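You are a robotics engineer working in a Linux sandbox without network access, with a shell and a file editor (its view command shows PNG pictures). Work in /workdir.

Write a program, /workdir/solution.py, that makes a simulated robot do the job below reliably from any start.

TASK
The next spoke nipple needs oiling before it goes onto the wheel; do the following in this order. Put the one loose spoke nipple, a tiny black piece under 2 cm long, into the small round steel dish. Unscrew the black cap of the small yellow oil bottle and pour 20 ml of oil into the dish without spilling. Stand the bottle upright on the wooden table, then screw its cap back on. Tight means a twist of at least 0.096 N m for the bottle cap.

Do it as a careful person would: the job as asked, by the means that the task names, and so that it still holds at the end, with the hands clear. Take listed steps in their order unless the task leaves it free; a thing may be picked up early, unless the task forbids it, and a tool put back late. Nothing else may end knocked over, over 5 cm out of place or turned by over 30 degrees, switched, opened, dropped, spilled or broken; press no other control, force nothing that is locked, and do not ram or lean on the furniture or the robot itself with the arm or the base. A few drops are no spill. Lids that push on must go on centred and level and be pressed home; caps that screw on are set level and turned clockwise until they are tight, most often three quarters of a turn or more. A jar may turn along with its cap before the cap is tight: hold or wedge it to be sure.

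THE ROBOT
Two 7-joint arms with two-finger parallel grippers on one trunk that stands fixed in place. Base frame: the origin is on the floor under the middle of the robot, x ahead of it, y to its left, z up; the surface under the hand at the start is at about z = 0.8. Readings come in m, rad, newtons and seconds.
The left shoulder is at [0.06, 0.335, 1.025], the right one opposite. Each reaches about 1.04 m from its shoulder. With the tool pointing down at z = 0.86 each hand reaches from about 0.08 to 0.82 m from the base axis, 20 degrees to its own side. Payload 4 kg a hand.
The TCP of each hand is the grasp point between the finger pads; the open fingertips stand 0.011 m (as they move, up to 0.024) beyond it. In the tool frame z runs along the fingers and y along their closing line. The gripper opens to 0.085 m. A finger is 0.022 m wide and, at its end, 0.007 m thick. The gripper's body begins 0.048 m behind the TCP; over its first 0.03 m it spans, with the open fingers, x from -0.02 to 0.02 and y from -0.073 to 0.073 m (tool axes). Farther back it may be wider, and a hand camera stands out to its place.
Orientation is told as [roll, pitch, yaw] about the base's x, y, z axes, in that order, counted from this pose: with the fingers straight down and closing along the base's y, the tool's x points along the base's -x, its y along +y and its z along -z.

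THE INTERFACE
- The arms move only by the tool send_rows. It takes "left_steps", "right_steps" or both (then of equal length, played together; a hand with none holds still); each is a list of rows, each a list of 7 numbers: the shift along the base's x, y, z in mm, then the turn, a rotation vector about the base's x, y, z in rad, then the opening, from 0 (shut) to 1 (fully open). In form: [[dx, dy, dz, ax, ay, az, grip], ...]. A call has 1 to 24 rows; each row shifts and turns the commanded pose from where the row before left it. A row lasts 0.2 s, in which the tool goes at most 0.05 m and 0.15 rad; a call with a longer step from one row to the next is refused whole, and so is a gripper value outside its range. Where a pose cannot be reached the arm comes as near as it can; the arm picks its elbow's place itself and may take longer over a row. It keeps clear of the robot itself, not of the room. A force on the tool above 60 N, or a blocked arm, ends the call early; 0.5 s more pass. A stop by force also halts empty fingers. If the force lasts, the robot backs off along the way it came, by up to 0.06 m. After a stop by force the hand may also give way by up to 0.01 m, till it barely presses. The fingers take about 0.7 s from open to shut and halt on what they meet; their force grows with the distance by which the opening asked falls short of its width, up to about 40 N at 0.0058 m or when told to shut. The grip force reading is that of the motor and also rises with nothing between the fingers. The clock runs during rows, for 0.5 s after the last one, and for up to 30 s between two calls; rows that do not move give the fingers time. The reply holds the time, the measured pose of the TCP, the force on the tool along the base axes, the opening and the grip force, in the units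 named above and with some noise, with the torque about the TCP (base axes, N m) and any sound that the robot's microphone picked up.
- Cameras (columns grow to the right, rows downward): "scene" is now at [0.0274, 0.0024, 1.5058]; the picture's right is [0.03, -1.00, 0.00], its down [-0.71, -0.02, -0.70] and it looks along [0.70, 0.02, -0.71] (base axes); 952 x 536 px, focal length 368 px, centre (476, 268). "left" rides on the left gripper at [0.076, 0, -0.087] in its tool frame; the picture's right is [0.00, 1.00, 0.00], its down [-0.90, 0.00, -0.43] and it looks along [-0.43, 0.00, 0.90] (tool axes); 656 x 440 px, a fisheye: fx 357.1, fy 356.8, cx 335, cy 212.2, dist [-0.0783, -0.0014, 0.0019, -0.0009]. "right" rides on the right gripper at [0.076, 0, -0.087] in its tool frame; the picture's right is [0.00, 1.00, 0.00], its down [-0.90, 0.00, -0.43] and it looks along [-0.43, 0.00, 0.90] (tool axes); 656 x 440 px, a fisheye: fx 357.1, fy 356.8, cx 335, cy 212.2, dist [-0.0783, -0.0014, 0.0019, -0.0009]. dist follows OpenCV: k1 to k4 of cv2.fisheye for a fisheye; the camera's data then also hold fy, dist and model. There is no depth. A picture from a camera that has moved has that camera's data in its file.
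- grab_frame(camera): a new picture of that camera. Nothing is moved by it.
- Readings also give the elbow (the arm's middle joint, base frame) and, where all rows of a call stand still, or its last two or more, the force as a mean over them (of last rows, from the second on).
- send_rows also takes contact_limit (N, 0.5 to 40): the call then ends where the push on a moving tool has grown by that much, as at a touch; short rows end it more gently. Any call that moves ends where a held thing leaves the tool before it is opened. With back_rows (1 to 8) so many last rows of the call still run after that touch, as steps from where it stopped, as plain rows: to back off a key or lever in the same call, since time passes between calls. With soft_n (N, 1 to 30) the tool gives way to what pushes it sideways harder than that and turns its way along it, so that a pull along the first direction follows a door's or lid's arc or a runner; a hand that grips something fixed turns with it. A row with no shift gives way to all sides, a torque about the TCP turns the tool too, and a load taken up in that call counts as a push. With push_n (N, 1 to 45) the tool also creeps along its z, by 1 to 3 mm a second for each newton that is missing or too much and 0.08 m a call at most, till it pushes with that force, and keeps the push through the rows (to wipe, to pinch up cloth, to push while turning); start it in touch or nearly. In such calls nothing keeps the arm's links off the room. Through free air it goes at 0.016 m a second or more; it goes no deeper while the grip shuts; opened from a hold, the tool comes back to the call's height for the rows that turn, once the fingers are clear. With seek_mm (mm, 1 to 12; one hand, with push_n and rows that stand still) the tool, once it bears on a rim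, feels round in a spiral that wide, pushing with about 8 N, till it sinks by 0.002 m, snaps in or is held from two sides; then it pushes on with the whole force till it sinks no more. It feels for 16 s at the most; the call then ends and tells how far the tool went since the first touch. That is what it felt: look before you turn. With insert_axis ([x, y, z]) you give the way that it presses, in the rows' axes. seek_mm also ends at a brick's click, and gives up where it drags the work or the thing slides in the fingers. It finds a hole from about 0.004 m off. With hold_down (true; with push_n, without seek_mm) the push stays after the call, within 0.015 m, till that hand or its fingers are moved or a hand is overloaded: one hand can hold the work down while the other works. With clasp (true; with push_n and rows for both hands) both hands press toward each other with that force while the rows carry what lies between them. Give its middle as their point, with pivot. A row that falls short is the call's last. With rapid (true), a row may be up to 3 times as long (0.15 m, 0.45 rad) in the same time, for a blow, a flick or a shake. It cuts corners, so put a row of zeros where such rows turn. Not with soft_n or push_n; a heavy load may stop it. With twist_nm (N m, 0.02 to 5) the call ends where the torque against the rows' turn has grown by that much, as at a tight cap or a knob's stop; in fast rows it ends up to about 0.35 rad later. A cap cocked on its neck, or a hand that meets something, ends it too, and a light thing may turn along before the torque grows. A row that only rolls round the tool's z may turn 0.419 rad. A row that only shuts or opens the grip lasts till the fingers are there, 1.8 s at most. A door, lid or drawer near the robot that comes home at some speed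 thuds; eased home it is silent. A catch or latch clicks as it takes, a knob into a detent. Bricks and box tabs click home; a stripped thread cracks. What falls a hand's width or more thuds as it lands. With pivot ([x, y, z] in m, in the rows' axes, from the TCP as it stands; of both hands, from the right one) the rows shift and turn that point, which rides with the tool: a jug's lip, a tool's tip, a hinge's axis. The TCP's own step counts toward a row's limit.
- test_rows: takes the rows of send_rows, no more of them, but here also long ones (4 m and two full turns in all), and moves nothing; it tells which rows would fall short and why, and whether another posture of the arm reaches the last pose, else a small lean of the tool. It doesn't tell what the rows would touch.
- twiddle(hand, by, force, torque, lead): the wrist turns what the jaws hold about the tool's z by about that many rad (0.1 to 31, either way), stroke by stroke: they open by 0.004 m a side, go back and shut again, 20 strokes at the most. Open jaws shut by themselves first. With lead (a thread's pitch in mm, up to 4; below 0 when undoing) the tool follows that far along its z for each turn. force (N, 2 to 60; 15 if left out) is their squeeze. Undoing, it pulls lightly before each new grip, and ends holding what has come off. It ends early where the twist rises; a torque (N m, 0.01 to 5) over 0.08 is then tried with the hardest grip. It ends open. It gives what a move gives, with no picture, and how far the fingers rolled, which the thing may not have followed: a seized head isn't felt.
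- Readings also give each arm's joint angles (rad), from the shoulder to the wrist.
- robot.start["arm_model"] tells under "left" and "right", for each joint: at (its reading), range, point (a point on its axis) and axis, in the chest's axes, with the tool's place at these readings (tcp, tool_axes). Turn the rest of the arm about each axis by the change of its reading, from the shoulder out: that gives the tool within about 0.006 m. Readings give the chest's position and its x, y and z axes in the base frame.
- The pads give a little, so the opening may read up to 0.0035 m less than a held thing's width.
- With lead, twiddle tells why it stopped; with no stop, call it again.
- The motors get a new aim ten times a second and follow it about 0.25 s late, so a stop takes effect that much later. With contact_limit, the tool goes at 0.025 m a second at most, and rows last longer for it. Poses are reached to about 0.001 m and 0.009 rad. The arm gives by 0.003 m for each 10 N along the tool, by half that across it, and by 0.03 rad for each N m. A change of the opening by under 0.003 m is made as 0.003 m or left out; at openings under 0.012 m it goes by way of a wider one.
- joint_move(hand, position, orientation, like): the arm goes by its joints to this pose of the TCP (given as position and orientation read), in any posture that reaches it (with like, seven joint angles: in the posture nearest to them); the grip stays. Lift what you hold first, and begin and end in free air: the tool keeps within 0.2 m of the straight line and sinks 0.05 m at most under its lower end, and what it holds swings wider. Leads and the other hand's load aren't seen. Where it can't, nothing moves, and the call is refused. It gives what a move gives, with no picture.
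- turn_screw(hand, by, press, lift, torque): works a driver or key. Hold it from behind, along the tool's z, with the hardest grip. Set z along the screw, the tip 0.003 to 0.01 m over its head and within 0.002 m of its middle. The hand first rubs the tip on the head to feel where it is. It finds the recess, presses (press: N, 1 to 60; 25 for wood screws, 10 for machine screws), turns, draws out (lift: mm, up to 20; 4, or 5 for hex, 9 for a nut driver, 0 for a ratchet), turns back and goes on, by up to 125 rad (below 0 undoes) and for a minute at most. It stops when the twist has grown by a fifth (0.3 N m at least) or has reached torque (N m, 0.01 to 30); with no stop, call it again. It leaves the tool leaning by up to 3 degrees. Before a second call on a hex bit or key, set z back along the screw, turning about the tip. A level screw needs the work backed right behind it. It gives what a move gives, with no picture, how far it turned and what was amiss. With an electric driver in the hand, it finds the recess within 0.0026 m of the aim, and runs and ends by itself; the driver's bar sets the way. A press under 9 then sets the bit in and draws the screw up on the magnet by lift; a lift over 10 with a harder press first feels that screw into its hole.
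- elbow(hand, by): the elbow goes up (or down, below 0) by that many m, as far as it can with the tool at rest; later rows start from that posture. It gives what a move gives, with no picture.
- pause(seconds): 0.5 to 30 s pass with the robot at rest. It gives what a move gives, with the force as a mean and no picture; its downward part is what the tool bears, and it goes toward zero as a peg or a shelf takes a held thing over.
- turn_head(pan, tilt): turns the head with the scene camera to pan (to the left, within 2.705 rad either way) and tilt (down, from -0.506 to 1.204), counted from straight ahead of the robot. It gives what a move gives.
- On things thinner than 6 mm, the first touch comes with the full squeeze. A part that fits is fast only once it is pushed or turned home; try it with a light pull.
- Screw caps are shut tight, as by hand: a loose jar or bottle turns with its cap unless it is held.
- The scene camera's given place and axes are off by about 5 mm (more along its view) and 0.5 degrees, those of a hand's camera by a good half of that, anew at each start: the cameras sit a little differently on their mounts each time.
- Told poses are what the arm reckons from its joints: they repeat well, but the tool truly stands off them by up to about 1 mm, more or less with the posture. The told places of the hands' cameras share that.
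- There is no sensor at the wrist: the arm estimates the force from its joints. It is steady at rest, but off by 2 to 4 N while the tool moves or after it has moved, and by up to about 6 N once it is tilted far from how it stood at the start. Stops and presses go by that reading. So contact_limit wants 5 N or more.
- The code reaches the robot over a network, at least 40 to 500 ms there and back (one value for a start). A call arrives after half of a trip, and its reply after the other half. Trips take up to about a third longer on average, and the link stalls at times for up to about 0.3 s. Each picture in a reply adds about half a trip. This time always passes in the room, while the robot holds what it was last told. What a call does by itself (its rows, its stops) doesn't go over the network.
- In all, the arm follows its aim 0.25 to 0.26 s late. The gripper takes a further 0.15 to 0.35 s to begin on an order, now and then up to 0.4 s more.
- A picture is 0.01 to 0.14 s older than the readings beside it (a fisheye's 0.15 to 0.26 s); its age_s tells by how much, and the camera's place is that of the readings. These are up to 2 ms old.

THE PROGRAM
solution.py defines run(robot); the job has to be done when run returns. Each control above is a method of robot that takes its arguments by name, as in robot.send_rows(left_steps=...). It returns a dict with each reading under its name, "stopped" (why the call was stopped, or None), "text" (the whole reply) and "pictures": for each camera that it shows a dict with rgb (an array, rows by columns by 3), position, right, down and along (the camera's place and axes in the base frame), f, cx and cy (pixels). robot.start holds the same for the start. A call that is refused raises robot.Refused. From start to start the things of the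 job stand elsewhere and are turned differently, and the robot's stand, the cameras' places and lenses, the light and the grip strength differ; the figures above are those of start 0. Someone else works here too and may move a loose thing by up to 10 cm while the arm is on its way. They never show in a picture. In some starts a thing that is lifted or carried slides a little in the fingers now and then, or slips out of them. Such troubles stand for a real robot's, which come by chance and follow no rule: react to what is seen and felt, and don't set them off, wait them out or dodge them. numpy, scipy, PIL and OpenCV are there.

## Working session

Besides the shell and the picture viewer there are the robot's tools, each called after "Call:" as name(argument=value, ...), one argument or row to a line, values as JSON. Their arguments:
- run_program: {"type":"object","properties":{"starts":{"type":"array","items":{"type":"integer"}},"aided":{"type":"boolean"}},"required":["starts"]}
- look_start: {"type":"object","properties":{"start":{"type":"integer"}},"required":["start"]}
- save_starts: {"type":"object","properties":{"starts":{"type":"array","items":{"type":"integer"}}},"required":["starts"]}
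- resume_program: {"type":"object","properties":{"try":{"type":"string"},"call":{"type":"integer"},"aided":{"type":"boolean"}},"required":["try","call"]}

Start 0 reads:
t: 0.0
left_position: [0.375, 0.267, 1.1386]
left_orientation: [0.0, 0.0, 0.0]
left_wrist_force: [0.0, 0.0, 0.0]
left_torque: [0.0, 0.0, 0.0]
left_grip_width: 0.0853
left_grasp_force: 0.1
left_joint angles: [0.082, 0.019, -0.115, 1.543, 0.003, 1.58, 2.944]
left_elbow: [0.0681, 0.3351, 1.4452]
right_position: [0.3664, -0.0838, 1.1452]
right_orientation: [0.0, 0.0, 0.002]
right_wrist_force: [0.0, 0.0, 0.0]
right_torque: [0.0, 0.0, 0.0]
right_grip_width: 0.0853
right_grasp_force: 0.0
right_joint angles: [0.656, 0.19, -0.021, 1.326, 0.003, 1.623, 2.466]
right_elbow: [0.126, -0.2859, 1.4379]
chest position: [-0.0, -0.0, 1.0248]
chest axes: [[1.0, -0.0002, 0.0], [0.0002, 1.0, 0.0], [0.0, 0.0, 1.0]]
head pan, tilt: [0.03, 0.792]
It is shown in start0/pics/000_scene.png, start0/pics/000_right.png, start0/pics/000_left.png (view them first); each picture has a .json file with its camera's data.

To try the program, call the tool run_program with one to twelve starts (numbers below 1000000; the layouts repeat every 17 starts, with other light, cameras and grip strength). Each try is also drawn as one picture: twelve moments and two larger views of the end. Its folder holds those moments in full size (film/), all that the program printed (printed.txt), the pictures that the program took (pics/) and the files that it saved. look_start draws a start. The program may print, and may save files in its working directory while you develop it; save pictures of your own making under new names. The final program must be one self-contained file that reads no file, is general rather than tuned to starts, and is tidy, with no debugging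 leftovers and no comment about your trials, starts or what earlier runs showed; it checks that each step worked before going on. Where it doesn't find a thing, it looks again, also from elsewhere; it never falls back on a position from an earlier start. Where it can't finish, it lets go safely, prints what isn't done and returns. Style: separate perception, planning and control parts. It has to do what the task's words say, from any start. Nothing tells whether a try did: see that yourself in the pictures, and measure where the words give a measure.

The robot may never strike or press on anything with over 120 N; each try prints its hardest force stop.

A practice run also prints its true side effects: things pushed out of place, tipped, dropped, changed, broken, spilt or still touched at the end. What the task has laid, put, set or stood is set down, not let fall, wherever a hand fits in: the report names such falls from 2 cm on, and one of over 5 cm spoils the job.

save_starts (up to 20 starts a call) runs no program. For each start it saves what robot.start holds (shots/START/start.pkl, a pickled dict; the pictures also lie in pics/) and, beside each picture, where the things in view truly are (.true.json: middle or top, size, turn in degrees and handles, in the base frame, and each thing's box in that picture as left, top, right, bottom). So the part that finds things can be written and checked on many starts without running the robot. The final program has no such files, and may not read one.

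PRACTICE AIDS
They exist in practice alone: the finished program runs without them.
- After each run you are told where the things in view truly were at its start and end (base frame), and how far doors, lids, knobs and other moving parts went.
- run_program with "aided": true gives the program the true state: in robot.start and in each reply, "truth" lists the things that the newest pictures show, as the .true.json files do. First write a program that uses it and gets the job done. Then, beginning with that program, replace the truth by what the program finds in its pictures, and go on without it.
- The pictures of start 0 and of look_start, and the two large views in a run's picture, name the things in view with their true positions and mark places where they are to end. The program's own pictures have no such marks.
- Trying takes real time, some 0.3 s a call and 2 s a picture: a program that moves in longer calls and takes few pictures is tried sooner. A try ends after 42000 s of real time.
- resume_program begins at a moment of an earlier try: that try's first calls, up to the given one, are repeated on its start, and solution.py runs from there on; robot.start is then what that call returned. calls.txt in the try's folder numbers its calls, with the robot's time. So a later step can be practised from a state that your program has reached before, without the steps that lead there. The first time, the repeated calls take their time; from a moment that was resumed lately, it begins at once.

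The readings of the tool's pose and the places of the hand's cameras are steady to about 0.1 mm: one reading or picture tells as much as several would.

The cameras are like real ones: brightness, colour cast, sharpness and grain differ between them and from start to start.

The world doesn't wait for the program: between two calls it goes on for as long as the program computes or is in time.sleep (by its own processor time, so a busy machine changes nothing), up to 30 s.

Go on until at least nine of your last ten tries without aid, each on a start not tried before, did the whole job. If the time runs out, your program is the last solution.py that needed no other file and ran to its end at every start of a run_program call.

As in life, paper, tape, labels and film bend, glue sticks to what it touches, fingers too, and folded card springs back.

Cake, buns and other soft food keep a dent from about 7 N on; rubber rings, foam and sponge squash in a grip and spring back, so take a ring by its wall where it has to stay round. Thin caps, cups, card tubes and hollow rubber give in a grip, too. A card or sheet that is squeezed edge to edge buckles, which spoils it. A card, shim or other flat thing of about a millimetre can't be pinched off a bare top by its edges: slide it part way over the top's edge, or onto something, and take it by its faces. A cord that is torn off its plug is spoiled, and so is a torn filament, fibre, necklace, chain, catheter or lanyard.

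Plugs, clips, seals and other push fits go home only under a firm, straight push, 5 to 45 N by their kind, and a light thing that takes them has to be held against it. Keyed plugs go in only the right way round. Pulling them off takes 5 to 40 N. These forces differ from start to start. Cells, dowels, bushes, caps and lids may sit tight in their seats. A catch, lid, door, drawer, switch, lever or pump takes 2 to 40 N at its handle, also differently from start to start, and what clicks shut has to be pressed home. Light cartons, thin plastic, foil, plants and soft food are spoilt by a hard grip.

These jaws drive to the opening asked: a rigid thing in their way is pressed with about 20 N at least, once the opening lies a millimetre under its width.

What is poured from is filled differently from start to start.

```bash
cd /workdir; ls -laR . | head -50; cat start0/pics/*.json; nproc; free -g; python3 -c "import cv2, scipy, numpy; print(cv2.__version__, scipy.__version__, numpy.__version__)"
```

```text
.:
total 16
drwxr-xr-x  4 agent agent 4096 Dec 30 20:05 .
drwxr-xr-x 22 root  root  4096 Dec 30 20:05 ..
drwxr-xr-x  2 agent agent 4096 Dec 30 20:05 pics
drwxr-xr-x  3 agent agent 4096 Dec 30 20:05 start0

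./pics:
total 8
drwxr-xr-x 2 agent agent 4096 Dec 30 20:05 .
drwxr-xr-x 4 agent agent 4096 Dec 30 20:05 ..

./start0:
total 12
drwxr-xr-x 3 agent agent 4096 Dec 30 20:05 .
drwxr-xr-x 4 agent agent 4096 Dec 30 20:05 ..
drwxr-xr-x 2 agent agent 4096 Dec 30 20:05 pics

./start0/pics:
total 1500
drwxr-xr-x 2 agent agent   4096 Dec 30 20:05 .
drwxr-xr-x 3 agent agent   4096 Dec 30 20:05 ..
-rw-r--r-- 1 agent agent    272 Jan  1  1970 000_left.json
-rw-r--r-- 1 agent agent 412224 Jan  1  1970 000_left.png
-rw-r--r-- 1 agent agent    274 Jan  1  1970 000_right.json
-rw-r--r-- 1 agent agent 382472 Jan  1  1970 000_right.png
-rw-r--r-- 1 agent agent    197 Jan  1  1970 000_scene.json
-rw-r--r-- 1 agent agent 712901 Jan  1  1970 000_scene.png
{"position": [0.2991, 0.2669, 1.2251], "right": [-0.0008, 1.0, 0.001], "down": [0.9025, 0.0002, 0.4308], "along": [0.4308, 0.0013, -0.9025], "f": 357.1, "cx": 335.0, "cy": 212.2, "fy": 356.8, "dist": [-0.0783, -0.0014, 0.0019, -0.0009], "model": "fisheye", "age_s": 0.224}{"position": [0.2918, -0.0835, 1.2314], "right": [-0.0011, 1.0, 0.0005], "down": [0.9028, 0.0008, 0.4303], "along": [0.4303, 0.0009, -0.9028], "f": 357.1, "cx": 335.0, "cy": 212.2, "fy": 356.8, "dist": [-0.0783, -0.0014, 0.0019, -0.0009], "model": "fisheye", "age_s": 0.193}{"position": [0.0274, 0.0024, 1.5058], "right": [0.0287, -0.9996, 0.0], "down": [-0.7116, -0.0204, -0.7023], "along": [0.702, 0.0202, -0.7119], "f": 367.5, "cx": 476.0, "cy": 268.0, "age_s": 0.013}2
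               total        used        free      shared  buff/cache   available
Mem:               3           0           3           0           0           3
Swap:              0           0           0
4.12.0 1.16.1 2.3.5
```

View /workdir/start0/pics/000_scene.png

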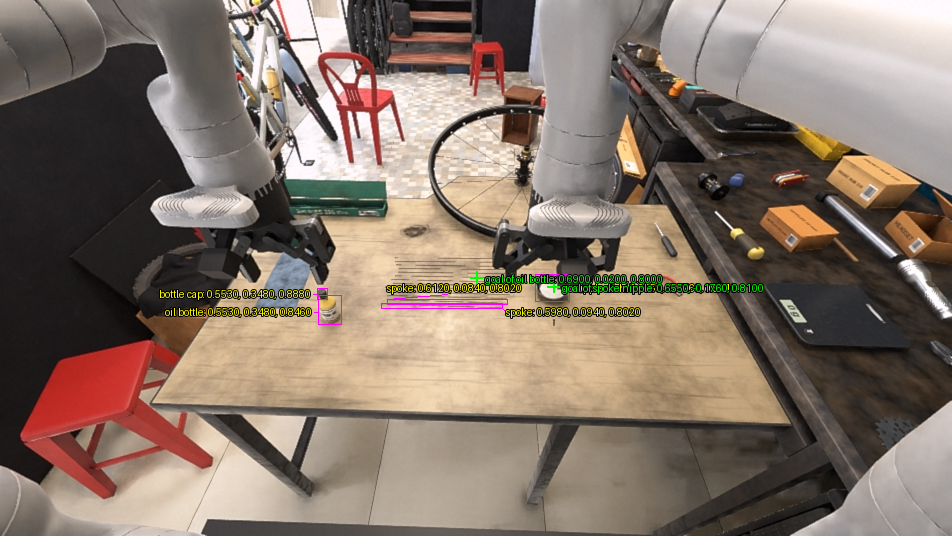

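View /workdir/start0/pics/000_right.png

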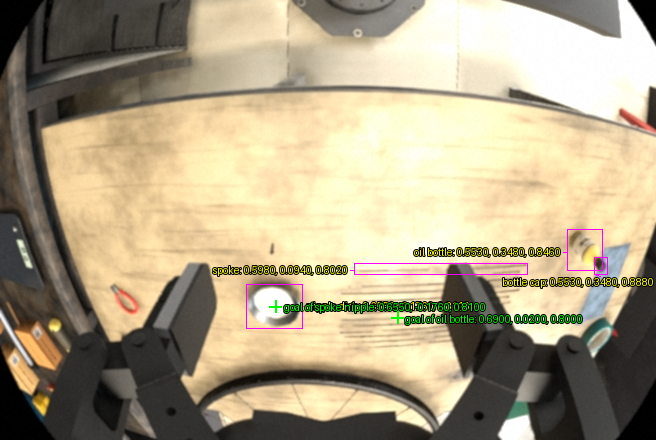

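View /workdir/start0/pics/000_left.png

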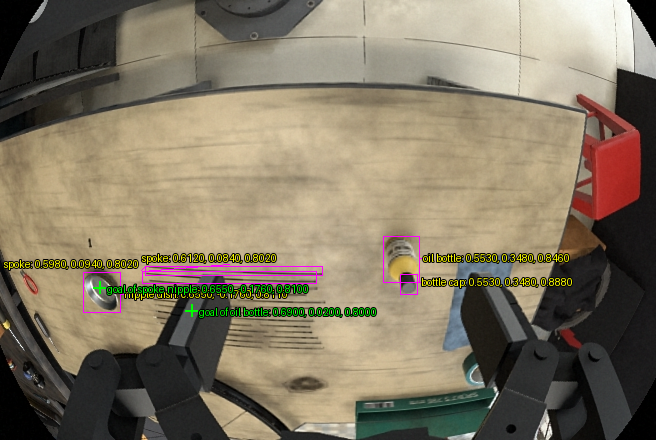

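Call:
save_starts(
  starts=[0,1,2,3,4,5,6,7,8,9,10,11,12,13,14,15,16],
)

```text
shots/0: start.pkl, pics/000_scene.true.json, pics/000_right.true.json, pics/000_left.true.json
shots/1: start.pkl, pics/000_scene.true.json, pics/000_right.true.json, pics/000_left.true.json
shots/2: start.pkl, pics/000_scene.true.json, pics/000_right.true.json, pics/000_left.true.json
shots/3: start.pkl, pics/000_scene.true.json, pics/000_right.true.json, pics/000_left.true.json
shots/4: start.pkl, pics/000_scene.true.json, pics/000_right.true.json, pics/000_left.true.json
shots/5: start.pkl, pics/000_scene.true.json, pics/000_right.true.json, pics/000_left.true.json
shots/6: start.pkl, pics/000_scene.true.json, pics/000_right.true.json, pics/000_left.true.json
shots/7: start.pkl, pics/000_scene.true.json, pics/000_right.true.json, pics/000_left.true.json
shots/8: start.pkl, pics/000_scene.true.json, pics/000_right.true.json, pics/000_left.true.json
shots/9: start.pkl, pics/000_scene.true.json, pics/000_right.true.json, pics/000_left.true.json
shots/10: start.pkl, pics/000_scene.true.json, pics/000_right.true.json, pics/000_left.true.json
shots/11: start.pkl, pics/000_scene.true.json, pics/000_right.true.json, pics/000_left.true.json
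shots/12: start.pkl, pics/000_scene.true.json, pics/000_right.true.json, pics/000_left.true.json
shots/13: start.pkl, pics/000_scene.true.json, pics/000_right.true.json, pics/000_left.true.json
shots/14: start.pkl, pics/000_scene.true.json, pics/000_right.true.json, pics/000_left.true.json
shots/15: start.pkl, pics/000_scene.true.json, pics/000_right.true.json, pics/000_left.true.json
shots/16: start.pkl, pics/000_scene.true.json, pics/000_right.true.json, pics/000_left.true.json
```

```bash
cd /workdir; ls -R shots/0; cat shots/0/pics/*.true.json; python3 -c "
import pickle
d=pickle.load(open('shots/0/start.pkl','rb'))
for k,v in d.items():
    if k=='pictures':
        for c,p in v.items(): print(c,{a:(b.shape if a=='rgb' else b) for a,b in p.items()})
    else: print(k,repr(v))
"
```

```text
shots/0:
pics
start.pkl

shots/0/pics:
000_left.json
000_left.png
000_left.true.json
000_right.json
000_right.png
000_right.true.json
000_scene.json
000_scene.png
000_scene.true.json
{"time_s": 0.0, "things": [{"name": "nipple dish", "centre": [0.655, -0.176, 0.811], "size": [0.084, 0.082, 0.021], "yaw": 51.0, "tilt": 0, "foot_top_z": [0.8, 0.821], "box": [83, 272, 120, 312]}, {"name": "oil bottle", "centre": [0.553, 0.348, 0.846], "size": [0.038, 0.038, 0.093], "yaw": -78.0, "tilt": 0, "foot_top_z": [0.8, 0.893], "box": [383, 236, 419, 282]}, {"name": "lacing table", "top": [0.69, 0.02, 0.8], "size": [1.22, 0.7], "yaw": -90.0}, {"name": "bottle cap", "centre": [0.553, 0.348, 0.888], "size": [0.018, 0.018, 0.016], "yaw": -78.0, "tilt": 0, "foot_top_z": [0.88, 0.896], "box": [400, 274, 417, 294]}, {"name": "spoke", "centre": [0.598, 0.094, 0.802], "size": [0.004, 0.004, 0.296], "yaw": 176.0, "tilt": 90, "foot_top_z": [0.799, 0.804], "box": [145, 266, 322, 275]}, {"name": "spoke",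 "centre": [0.612, 0.084, 0.802], "size": [0.004, 0.004, 0.296], "yaw": 4.0, "tilt": 90, "foot_top_z": [0.799, 0.804], "box": [142, 271, 316, 283]}]}{"time_s": 0.0, "things": [{"name": "nipple dish", "centre": [0.655, -0.176, 0.811], "size": [0.084, 0.082, 0.021], "yaw": 51.0, "tilt": 0, "foot_top_z": [0.8, 0.821], "box": [246, 284, 302, 328]}, {"name": "oil bottle", "centre": [0.553, 0.348, 0.846], "size": [0.038, 0.038, 0.093], "yaw": -78.0, "tilt": 0, "foot_top_z": [0.8, 0.893], "box": [567, 229, 602, 270]}, {"name": "lacing table", "top": [0.69, 0.02, 0.8], "size": [1.22, 0.7], "yaw": -90.0}, {"name": "bottle cap", "centre": [0.553, 0.348, 0.888], "size": [0.018, 0.018, 0.016], "yaw": -78.0, "tilt": 0, "foot_top_z": [0.88, 0.896], "box": [594, 257, 607, 274]}, {"name": "spoke", "centre": [0.598, 0.094, 0.802], "size": [0.004, 0.004, 0.296], "yaw": 176.0, "tilt": 90, "foot_top_z": [0.799, 0.804], "box": [354, 263, 527, 274]}, {"name": "spoke", "centre": [0.612, 0.084, 0.802], "size": [0.004, 0.004, 0.296], "yaw": 4.0, "tilt": 90, "foot_top_z": [0.799, 0.804]}]}{"time_s": 0.0, "things": [{"name": "nipple dish", "centre": [0.655, -0.176, 0.811], "size": [0.084, 0.082, 0.021], "yaw": 51.0, "tilt": 0, "foot_top_z": [0.8, 0.821], "box": [535, 274, 569, 301]}, {"name": "oil bottle", "centre": [0.553, 0.348, 0.846], "size": [0.038, 0.038, 0.093], "yaw": -78.0, "tilt": 0, "foot_top_z": [0.8, 0.893], "box": [318, 295, 341, 324]}, {"name": "lacing table", "top": [0.69, 0.02, 0.8], "size": [1.22, 0.7], "yaw": -90.0}, {"name": "bottle cap", "centre": [0.553, 0.348, 0.888], "size": [0.018, 0.018, 0.016], "yaw": -78.0, "tilt": 0, "foot_top_z": [0.88, 0.896], "box": [317, 288, 327, 299]}, {"name": "spoke", "centre": [0.598, 0.094, 0.802], "size": [0.004, 0.004, 0.296], "yaw": 176.0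, "tilt": 90, "foot_top_z": [0.799, 0.804], "box": [381, 303, 502, 308]}, {"name": "spoke", "centre": [0.612, 0.084, 0.802], "size": [0.004, 0.004, 0.296], "yaw": 4.0, "tilt": 90, "foot_top_z": [0.799, 0.804], "box": [387, 299, 507, 304]}]}stopped None
text 't: 0.0\nleft_position: [0.375, 0.267, 1.1386]\nleft_orientation: [0.0, 0.0, 0.0]\nleft_wrist_force: [0.0, 0.0, 0.0]\nleft_torque: [0.0, 0.0, 0.0]\nleft_grip_width: 0.0853\nleft_grasp_force: 0.1\nleft_joint angles: [0.082, 0.019, -0.115, 1.543, 0.003, 1.58, 2.944]\nleft_elbow: [0.0681, 0.3351, 1.4452]\nright_position: [0.3664, -0.0838, 1.1452]\nright_orientation: [0.0, 0.0, 0.002]\nright_wrist_force: [0.0, 0.0, 0.0]\nright_torque: [0.0, 0.0, 0.0]\nright_grip_width: 0.0853\nright_grasp_force: 0.0\nright_joint angles: [0.656, 0.19, -0.021, 1.326, 0.003, 1.623, 2.466]\nright_elbow: [0.126, -0.2859, 1.4379]\nchest position: [-0.0, -0.0, 1.0248]\nchest axes: [[1.0, -0.0002, 0.0], [0.0002, 1.0, 0.0], [0.0, 0.0, 1.0]]\nhead pan, tilt: [0.03, 0.792]'
t 0.0
left_position [0.375, 0.267, 1.1386]
left_orientation [0.0, 0.0, 0.0]
left_wrist_force [0.0, 0.0, 0.0]
left_torque [0.0, 0.0, 0.0]
left_grip_width 0.0853
left_grasp_force 0.1
left_joint angles [0.082, 0.019, -0.115, 1.543, 0.003, 1.58, 2.944]
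left_elbow [0.0681, 0.3351, 1.4452]
right_position [0.3664, -0.0838, 1.1452]
right_orientation [0.0, 0.0, 0.002]
right_wrist_force [0.0, 0.0, 0.0]
right_torque [0.0, 0.0, 0.0]
right_grip_width 0.0853
right_grasp_force 0.0
right_joint angles [0.656, 0.19, -0.021, 1.326, 0.003, 1.623, 2.466]
right_elbow [0.126, -0.2859, 1.4379]
chest position [-0.0, -0.0, 1.0248]
chest axes [[1.0, -0.0002, 0.0], [0.0002, 1.0, 0.0], [0.0, 0.0, 1.0]]
head pan, tilt [0.03, 0.792]
scene {'position': array([0.0274, 0.0024, 1.5058]), 'right': array([ 0.0287, -0.9996,  0.    ]), 'down': array([-0.7116, -0.0204, -0.7023]), 'along': array([ 0.702 ,  0.0202, -0.7119]), 'f': 367.5, 'cx': 476.0, 'cy': 268.0, 'age_s': 0.013, 'rgb': (536, 952, 3)}
right {'position': array([ 0.2918, -0.0835,  1.2314]), 'right': array([-1.1e-03,  1.0e+00,  5.0e-04]), 'down': array([9.028e-01, 8.000e-04, 4.303e-01]), 'along': array([ 4.303e-01,  9.000e-04, -9.028e-01]), 'f': 357.1, 'cx': 335.0, 'cy': 212.2, 'fy': 356.8, 'dist': array([-0.0783, -0.0014,  0.0019, -0.0009]), 'model': 'fisheye', 'age_s': 0.193, 'rgb': (440, 656, 3)}
left {'position': array([0.2991, 0.2669, 1.2251]), 'right': array([-8.e-04,  1.e+00,  1.e-03]), 'down': array([9.025e-01, 2.000e-04, 4.308e-01]), 'along': array([ 0.4308,  0.0013, -0.9025]), 'f': 357.1, 'cx': 335.0, 'cy': 212.2, 'fy': 356.8, 'dist': array([-0.0783, -0.0014,  0.0019, -0.0009]), 'model': 'fisheye', 'age_s': 0.224, 'rgb': (440, 656, 3)}
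arm_model {'left': {'at': [0.08203, 0.01937, -0.11432, 1.54287, 0.00314, 1.57935, 2.9442], 'range': [[-3.05433, 3.05433], [-2.19911, 2.19911], [-3.05433, 3.05433], [0.03491, 2.53073], [-3.05433, 3.05433], [-2.04204, 2.04204], [-3.05433, 3.05433]], 'point': [[0.06, 0.33, -0.1284], [0.0604, 0.3354, 0.0], [0.065, 0.3414, 0.2103], [0.0679, 0.3348, 0.4207], [0.271, 0.2879, 0.4225], [0.3749, 0.267, 0.4234], [0.3749, 0.267, 0.256]], 'axis': [[0.0, 0.0, -1.0], [0.082, 0.9966, 0.0], [0.0193, -0.0016, 0.9998], [0.1952, 0.9808, -0.0022], [0.9807, -0.1952, 0.0087], [0.1952, 0.9808, 0.0009], [0.0003, 0.0008, -1.0]], 'slides': [False, False, False, False, False, False, False], 'tcp': [0.3749, 0.2671, 0.1139], 'tool_axes': [[-1.0, -0.001, -0.0003], [-0.001, 1.0, 0.0008], [0.0003, 0.0008, -1.0]]}, 'right': {'at': [0.65677, 0.19024, -0.02059, 1.32715, 0.00332, 1.62403, 2.46632], 'range': [[-3.05433, 3.05433], [-2.19911, 2.19911], [-3.05433, 3.05433], [0.03491, 2.53073], [-3.05433, 3.05433], [-2.04204, 2.04204], [-3.05433, 3.05433]], 'point': [[0.06, -0.33, -0.1284], [0.0633, -0.3343, 0.0], [0.0987, -0.315, 0.2066], [0.1262, -0.2858, 0.4132], [0.2845, -0.1504, 0.4243], [0.3668, -0.0841, 0.43], [0.3667, -0.0838, 0.2625]], 'axis': [[0.0, 0.0, 1.0], [-0.6106, 0.792, 0.0], [-0.1498, -0.1155, -0.982], [-0.6264, 0.7795, 0.0039], [-0.7785, -0.6254, -0.0534], [-0.6263, 0.7796, 0.0006], [0.0001, -0.0006, 1.0]], 'slides': [False, False, False, False, False, False, False], 'tcp': [0.3667, -0.0837, 0.1205], 'tool_axes': [[-1.0, -0.0014, 0.0001], [-0.0014, 1.0, 0.0006], [-0.0001, 0.0006, -1.0]]}}
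```

```bash
cd /workdir; python3 -c "
import json,pickle
for s in range(17):
    d=pickle.load(open(f'shots/{s}/start.pkl','rb'))
    seen={}
    for c in ['scene','left','right']:
        for t in json.load(open(f'shots/{s}/pics/000_{c}.true.json'))['things']:
            seen.setdefault(t['name'],t)
    print(s, d['left_position'], d['right_position'], d['head pan, tilt'], d['chest position'])
    for n,t in seen.items():
        print('    ',n,t.get('centre',t.get('top')),t['size'],t['yaw'],t.get('tilt'),t.get('foot_top_z'))
"
python3 -c "
from PIL import Image
for k in range(3):
    W=Image.new('RGB',(952*2,536*3))
    for i in range(6):
        s=k*6+i
        if s>16: break
        W.paste(Image.open(f'/workdir/shots/{s}/pics/000_scene.png'),((i%2)*952,(i//2)*536))
    W.save(f'/tmp/m{k}.png')
"
```

```text
0 [0.375, 0.267, 1.1386] [0.3664, -0.0838, 1.1452] [0.03, 0.792] [-0.0, -0.0, 1.0248]
     nipple dish [0.655, -0.176, 0.811] [0.084, 0.082, 0.021] 51.0 0 [0.8, 0.821]
     oil bottle [0.553, 0.348, 0.846] [0.038, 0.038, 0.093] -78.0 0 [0.8, 0.893]
     lacing table [0.69, 0.02, 0.8] [1.22, 0.7] -90.0 None None
     bottle cap [0.553, 0.348, 0.888] [0.018, 0.018, 0.016] -78.0 0 [0.88, 0.896]
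     spoke [0.598, 0.094, 0.802] [0.004, 0.004, 0.296] 176.0 90 [0.799, 0.804]
1 [0.3931, 0.2386, 1.1434] [0.3718, -0.0543, 1.165] [0.087, 1.044] [0.0001, -0.0001, 1.0248]
     nipple dish [0.39, -0.059, 0.811] [0.084, 0.082, 0.021] 72.0 0 [0.8, 0.821]
     oil bottle [0.553, 0.281, 0.846] [0.038, 0.038, 0.093] -53.0 0 [0.8, 0.893]
     lacing table [0.69, 0.07, 0.8] [1.22, 0.7] -90.0 None None
     bottle cap [0.553, 0.281, 0.888] [0.018, 0.018, 0.016] -53.0 0 [0.88, 0.896]
     spoke [0.598, 0.144, 0.802] [0.004, 0.004, 0.296] 176.0 90 [0.799, 0.804]
2 [0.449, 0.3054, 1.1078] [0.4425, -0.1254, 1.0822] [0.045, 0.871] [0.0002, 0.0001, 1.0249]
     spoke nipple [0.557, -0.171, 0.803] [0.006, 0.006, 0.016] -91.0 83 [0.797, 0.808]
     nipple dish [0.424, -0.035, 0.811] [0.084, 0.082, 0.021] -44.0 0 [0.8, 0.821]
     oil bottle [0.534, 0.206, 0.846] [0.038, 0.038, 0.093] -78.0 0 [0.8, 0.893]
     lacing table [0.69, 0.02, 0.8] [1.22, 0.7] -90.0 None None
     bottle cap [0.534, 0.206, 0.888] [0.018, 0.018, 0.016] -78.0 0 [0.88, 0.896]
     spoke [0.598, 0.094, 0.802] [0.004, 0.004, 0.296] 176.0 90 [0.799, 0.804]Traceback (most recent call last):
  File "<string>", line 11, in <module>
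    print('    ',n,t.get('centre',t.get('top')),t['size'],t['yaw'],t.get('tilt'),t.get('foot_top_z'))
                                                ~^^^^^^^^
KeyError: 'size'
```

View /tmp/m0.png

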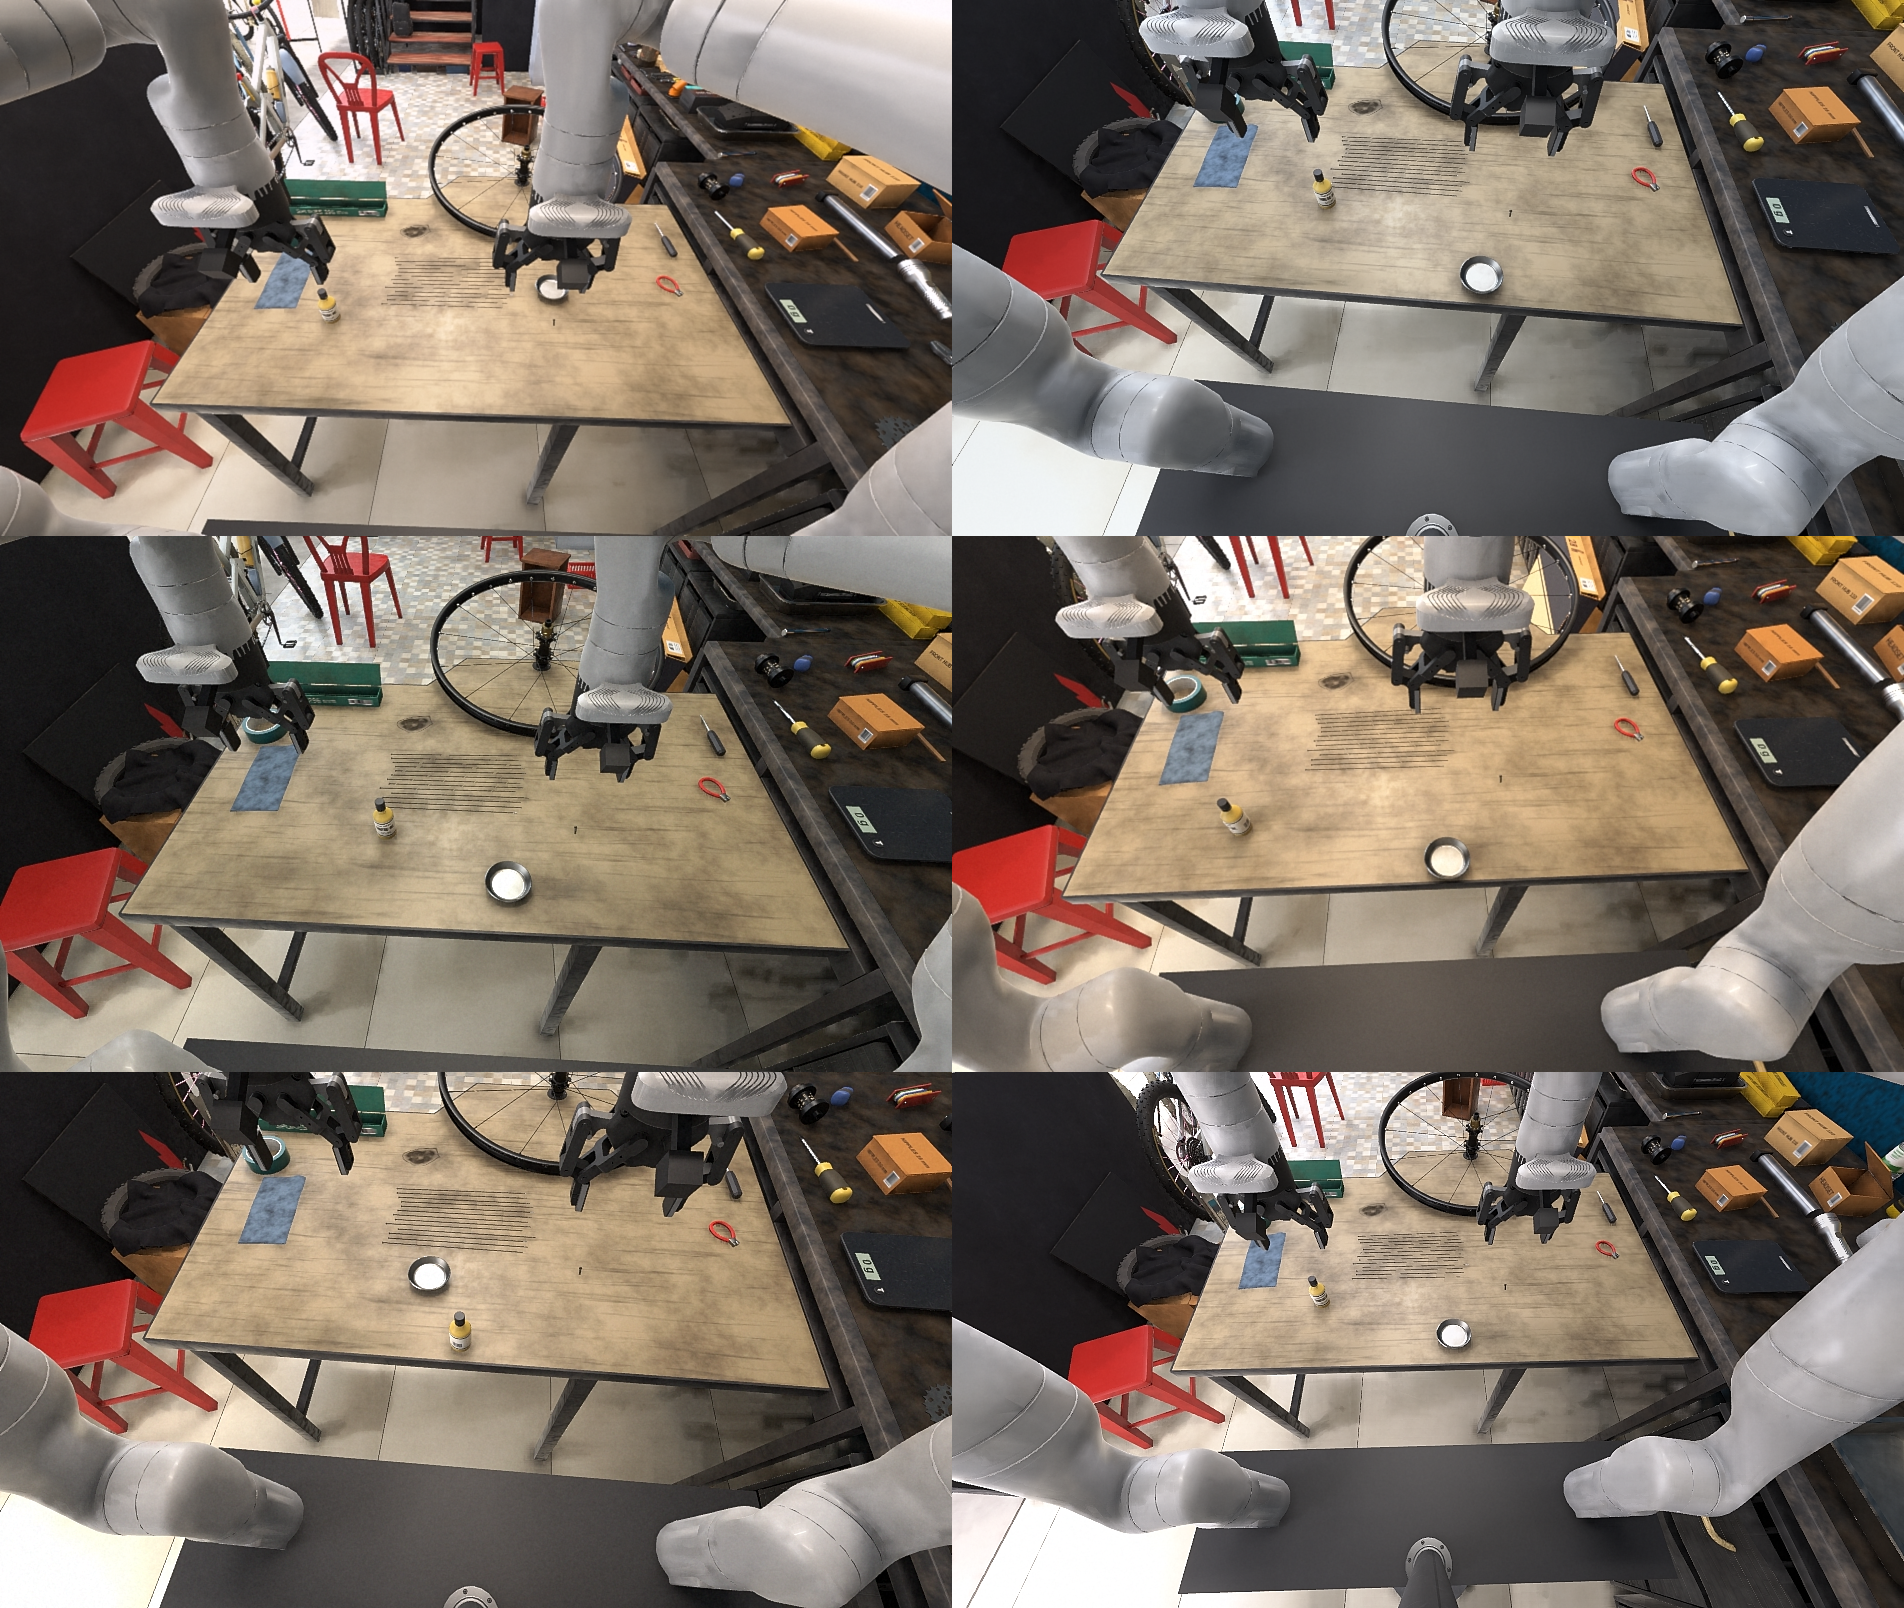

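```bash
cd /workdir; python3 -c "
import json,pickle
for s in range(17):
    d=pickle.load(open(f'shots/{s}/start.pkl','rb'))
    seen={}
    for c in ['scene','left','right']:
        for t in json.load(open(f'shots/{s}/pics/000_{c}.true.json'))['things']:
            seen.setdefault(t['name'],t)
    print(s, d['left_position'], d['right_position'], d['head pan, tilt'], d['pictures']['scene']['f'], d['pictures']['left']['f'])
    for n,t in seen.items():
        if n in ('spoke','bottle cap'): continue
        print('    ',n,t.get('centre',t.get('top')),t.get('yaw'),t.get('tilt'), '' if n in ('nipple dish','oil bottle','lacing table','spoke nipple') else t)
"

```

```text
0 [0.375, 0.267, 1.1386] [0.3664, -0.0838, 1.1452] [0.03, 0.792] 367.5 357.1
     nipple dish [0.655, -0.176, 0.811] 51.0 0 
     oil bottle [0.553, 0.348, 0.846] -78.0 0 
     lacing table [0.69, 0.02, 0.8] -90.0 None 
1 [0.3931, 0.2386, 1.1434] [0.3718, -0.0543, 1.165] [0.087, 1.044] 396.3 357.1
     nipple dish [0.39, -0.059, 0.811] 72.0 0 
     oil bottle [0.553, 0.281, 0.846] -53.0 0 
     lacing table [0.69, 0.07, 0.8] -90.0 None 
2 [0.449, 0.3054, 1.1078] [0.4425, -0.1254, 1.0822] [0.045, 0.871] 429.0 357.1
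     spoke nipple [0.557, -0.171, 0.803] -91.0 83 
     nipple dish [0.424, -0.035, 0.811] -44.0 0 
     oil bottle [0.534, 0.206, 0.846] -78.0 0 
     lacing table [0.69, 0.02, 0.8] -90.0 None 
     shop rag [0.675, 0.502, 0.801] None None {'name': 'shop rag', 'centre': [0.675, 0.502, 0.801], 'corners': [[0.779, 0.456, 0.801], [0.77, 0.555, 0.801], [0.571, 0.544, 0.801], [0.578, 0.445, 0.801]], 'top_z': 0.808, 'own_corners': [[0.571, 0.544, 0.801], [0.572, 0.544, 0.803], [0.771, 0.553, 0.802], [0.77, 0.555, 0.801]], 'lies_open': 0.52, 'box': [230, 208, 300, 276]}
3 [0.4539, 0.2988, 1.0994] [0.373, -0.0468, 1.1512] [-0.035, 1.014] 398.9 357.1
     spoke nipple [0.507, -0.171, 0.803] -91.0 83 
     nipple dish [0.324, -0.045, 0.811] 73.0 0 
     oil bottle [0.411, 0.347, 0.846] -133.0 0 
     lacing table [0.64, 0.02, 0.8] -90.0 None 
     shop rag [0.625, 0.502, 0.801] None None {'name': 'shop rag', 'centre': [0.625, 0.502, 0.801], 'corners': [[0.729, 0.456, 0.801], [0.72, 0.555, 0.801], [0.521, 0.544, 0.801], [0.528, 0.445, 0.801]], 'top_z': 0.808, 'own_corners': [[0.521, 0.544, 0.801], [0.522, 0.544, 0.803], [0.721, 0.553, 0.802], [0.72, 0.555, 0.801]], 'lies_open': 0.52, 'box': [207, 175, 272, 250]}
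4 [0.4002, 0.2253, 1.1622] [0.354, -0.1267, 1.1732] [0.079, 1.072] 420.4 357.1
     nipple dish [0.514, 0.13, 0.811] 29.0 0 
     oil bottle [0.373, 0.054, 0.846] 134.0 0 
     lacing table [0.69, 0.02, 0.8] -90.0 None 
5 [0.4117, 0.2056, 1.1147] [0.43, -0.1634, 1.0978] [-0.03, 1.049] 324.5 357.1
     nipple dish [0.407, -0.072, 0.811] -97.0 0 
     oil bottle [0.521, 0.261, 0.846] -54.0 0 
     lacing table [0.69, -0.03, 0.8] -90.0 None 
6 [0.3787, 0.2608, 1.164] [0.3631, -0.0985, 1.1587] [0.08, 0.881] 367.5 357.1
     nipple dish [0.4, 0.081, 0.811] -90.0 0 
     oil bottle [0.507, 0.158, 0.846] -105.0 0 
     lacing table [0.64, 0.07, 0.8] -90.0 None 
7 [0.4594, 0.29, 1.0803] [0.4201, -0.1863, 1.0947] [0.136, 0.864] 418.7 357.1
     spoke nipple [0.557, -0.121, 0.803] -91.0 83 
     nipple dish [0.412, -0.12, 0.811] -83.0 0 
     oil bottle [0.504, 0.184, 0.846] 22.0 0 
     lacing table [0.69, 0.07, 0.8] -90.0 None 
8 [0.4216, 0.184, 1.1165] [0.3451, -0.1495, 1.1762] [0.098, 0.991] 343.3 357.1
     nipple dish [0.596, -0.093, 0.811] 17.0 0 
     oil bottle [0.343, 0.121, 0.846] 97.0 0 
     lacing table [0.64, 0.07, 0.8] -90.0 None 
9 [0.4141, 0.1997, 1.149] [0.4378, -0.14, 1.124] [0.012, 0.925] 324.0 357.1
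     nipple dish [0.454, 0.058, 0.811] -156.0 0 
     oil bottle [0.551, 0.107, 0.846] 154.0 0 
     lacing table [0.69, 0.02, 0.8] -90.0 None 
10 [0.4425, 0.1245, 1.1225] [0.4094, -0.2098, 1.1334] [0.066, 1.018] 415.2 357.1
     nipple dish [0.432, -0.149, 0.811] -168.0 0 
     oil bottle [0.396, 0.119, 0.846] -48.0 0 
     lacing table [0.69, 0.02, 0.8] -90.0 None 
11 [0.4163, 0.1958, 1.0976] [0.4352, -0.1491, 1.0863] [0.058, 0.932] 431.4 357.1
     nipple dish [0.356, -0.244, 0.811] -33.0 0 
     oil bottle [0.456, 0.216, 0.846] 169.0 0 
     lacing table [0.64, 0.02, 0.8] -90.0 None 
12 [0.4027, 0.2225, 1.1691] [0.4496, -0.0969, 1.1126] [0.003, 0.904] 370.1 357.1
     nipple dish [0.487, -0.144, 0.811] -97.0 0 
     oil bottle [0.515, 0.276, 0.846] -33.0 0 
     lacing table [0.69, 0.02, 0.8] -90.0 None 
13 [0.4417, 0.3162, 1.1166] [0.3745, -0.0357, 1.1097] [0.014, 0.867] 342.8 357.1
     spoke nipple [0.507, -0.121, 0.803] -91.0 83 
     nipple dish [0.407, 0.104, 0.811] 100.0 0 
     oil bottle [0.366, 0.286, 0.846] 70.0 0 
     lacing table [0.64, 0.07, 0.8] -90.0 None 
     shop rag [0.625, 0.552, 0.801] None None {'name': 'shop rag', 'centre': [0.625, 0.552, 0.801], 'corners': [[0.729, 0.506, 0.801], [0.72, 0.605, 0.801], [0.521, 0.594, 0.801], [0.528, 0.495, 0.801]], 'top_z': 0.808, 'own_corners': [[0.521, 0.594, 0.801], [0.522, 0.594, 0.803], [0.721, 0.603, 0.802], [0.72, 0.605, 0.801]], 'lies_open': 0.52, 'box': [245, 235, 307, 294]}
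14 [0.406, 0.2166, 1.1009] [0.3625, -0.1003, 1.1433] [-0.038, 0.833] 397.9 357.1
     spoke nipple [0.507, -0.221, 0.803] -91.0 83 
     nipple dish [0.374, -0.002, 0.811] 47.0 0 
     oil bottle [0.338, 0.25, 0.846] -88.0 0 
     lacing table [0.64, -0.03, 0.8] -90.0 None 
     shop rag [0.625, 0.452, 0.801] None None {'name': 'shop rag', 'centre': [0.625, 0.452, 0.801], 'corners': [[0.729, 0.406, 0.801], [0.72, 0.505, 0.801], [0.521, 0.494, 0.801], [0.528, 0.395, 0.801]], 'top_z': 0.808, 'own_corners': [[0.521, 0.494, 0.801], [0.522, 0.494, 0.803], [0.721, 0.503, 0.802], [0.72, 0.505, 0.801]], 'lies_open': 0.52, 'box': [226, 254, 295, 328]}
15 [0.5382, 0.0736, 1.0729] [0.4442, -0.314, 1.1182] [-0.04, 1.038] 405.1 357.1
     spoke nipple [0.607, -0.221, 0.803] -91.0 83 
     nipple dish [0.422, -0.249, 0.811] -97.0 0 
     oil bottle [0.487, 0.028, 0.846] 81.0 0 
     lacing table [0.74, -0.03, 0.8] -90.0 None 
16 [0.4201, 0.1868, 1.1559] [0.4157, -0.1951, 1.0877] [-0.009, 0.796] 343.9 357.1
     nipple dish [0.385, 0.112, 0.811] -156.0 0 
     oil bottle [0.539, -0.089, 0.846] 1.0 0 
     lacing table [0.69, -0.03, 0.8] -90.0 None 
```

View /tmp/m1.png

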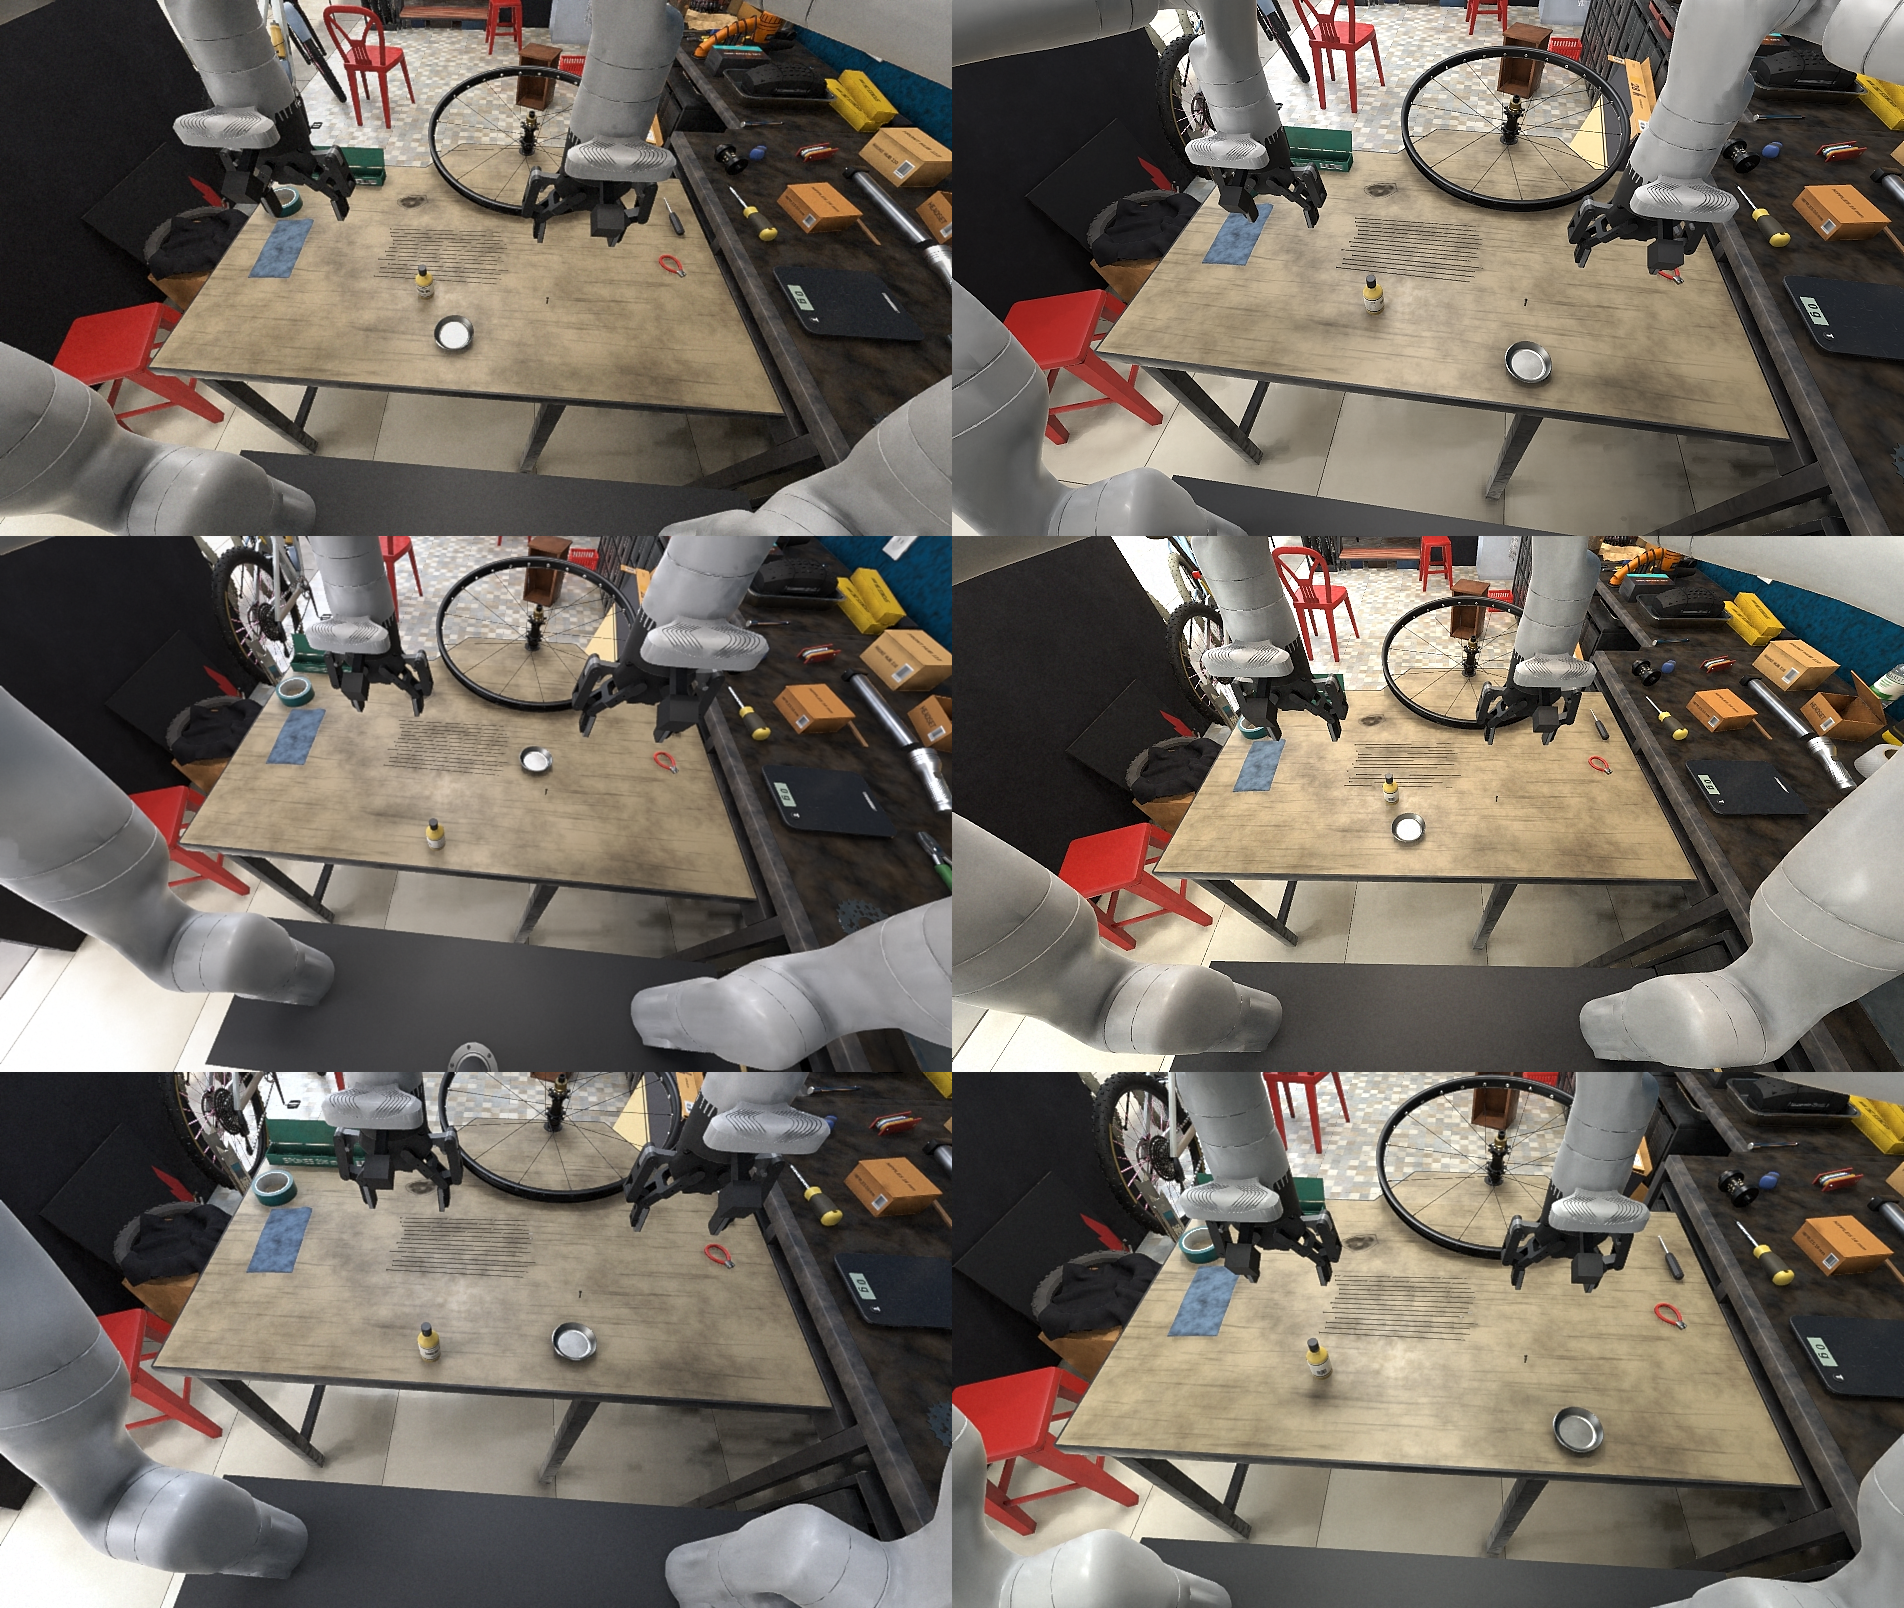

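```bash
cd /workdir; python3 -c "
from PIL import Image
import json
tiles=[]
for s in [2,3,7,13,14,15]:
    row=[]
    for name,c in [('oil bottle','left'),('oil bottle','scene'),('nipple dish','right'),('nipple dish','scene'),('spoke nipple','right')]:
        T=[t for t in json.load(open(f'shots/{s}/pics/000_{c}.true.json'))['things'] if t['name']==name and 'box' in t]
        im=Image.open(f'shots/{s}/pics/000_{c}.png')
        if not T: row.append(Image.new('RGB',(240,240))); continue
        b=T[0]['box']; cx,cy=(b[0]+b[2])//2,(b[1]+b[3])//2
        row.append(im.crop((cx-48,cy-48,cx+48,cy+48)).resize((240,240),Image.BICUBIC))
    tiles.append(row)
W=Image.new('RGB',(240*6,240*5))
for i,r in enumerate(tiles):
    for j,t in enumerate(r): W.paste(t,(i*240,j*240))
W.save('/tmp/a.png')
"
```

```text
(no output)
```

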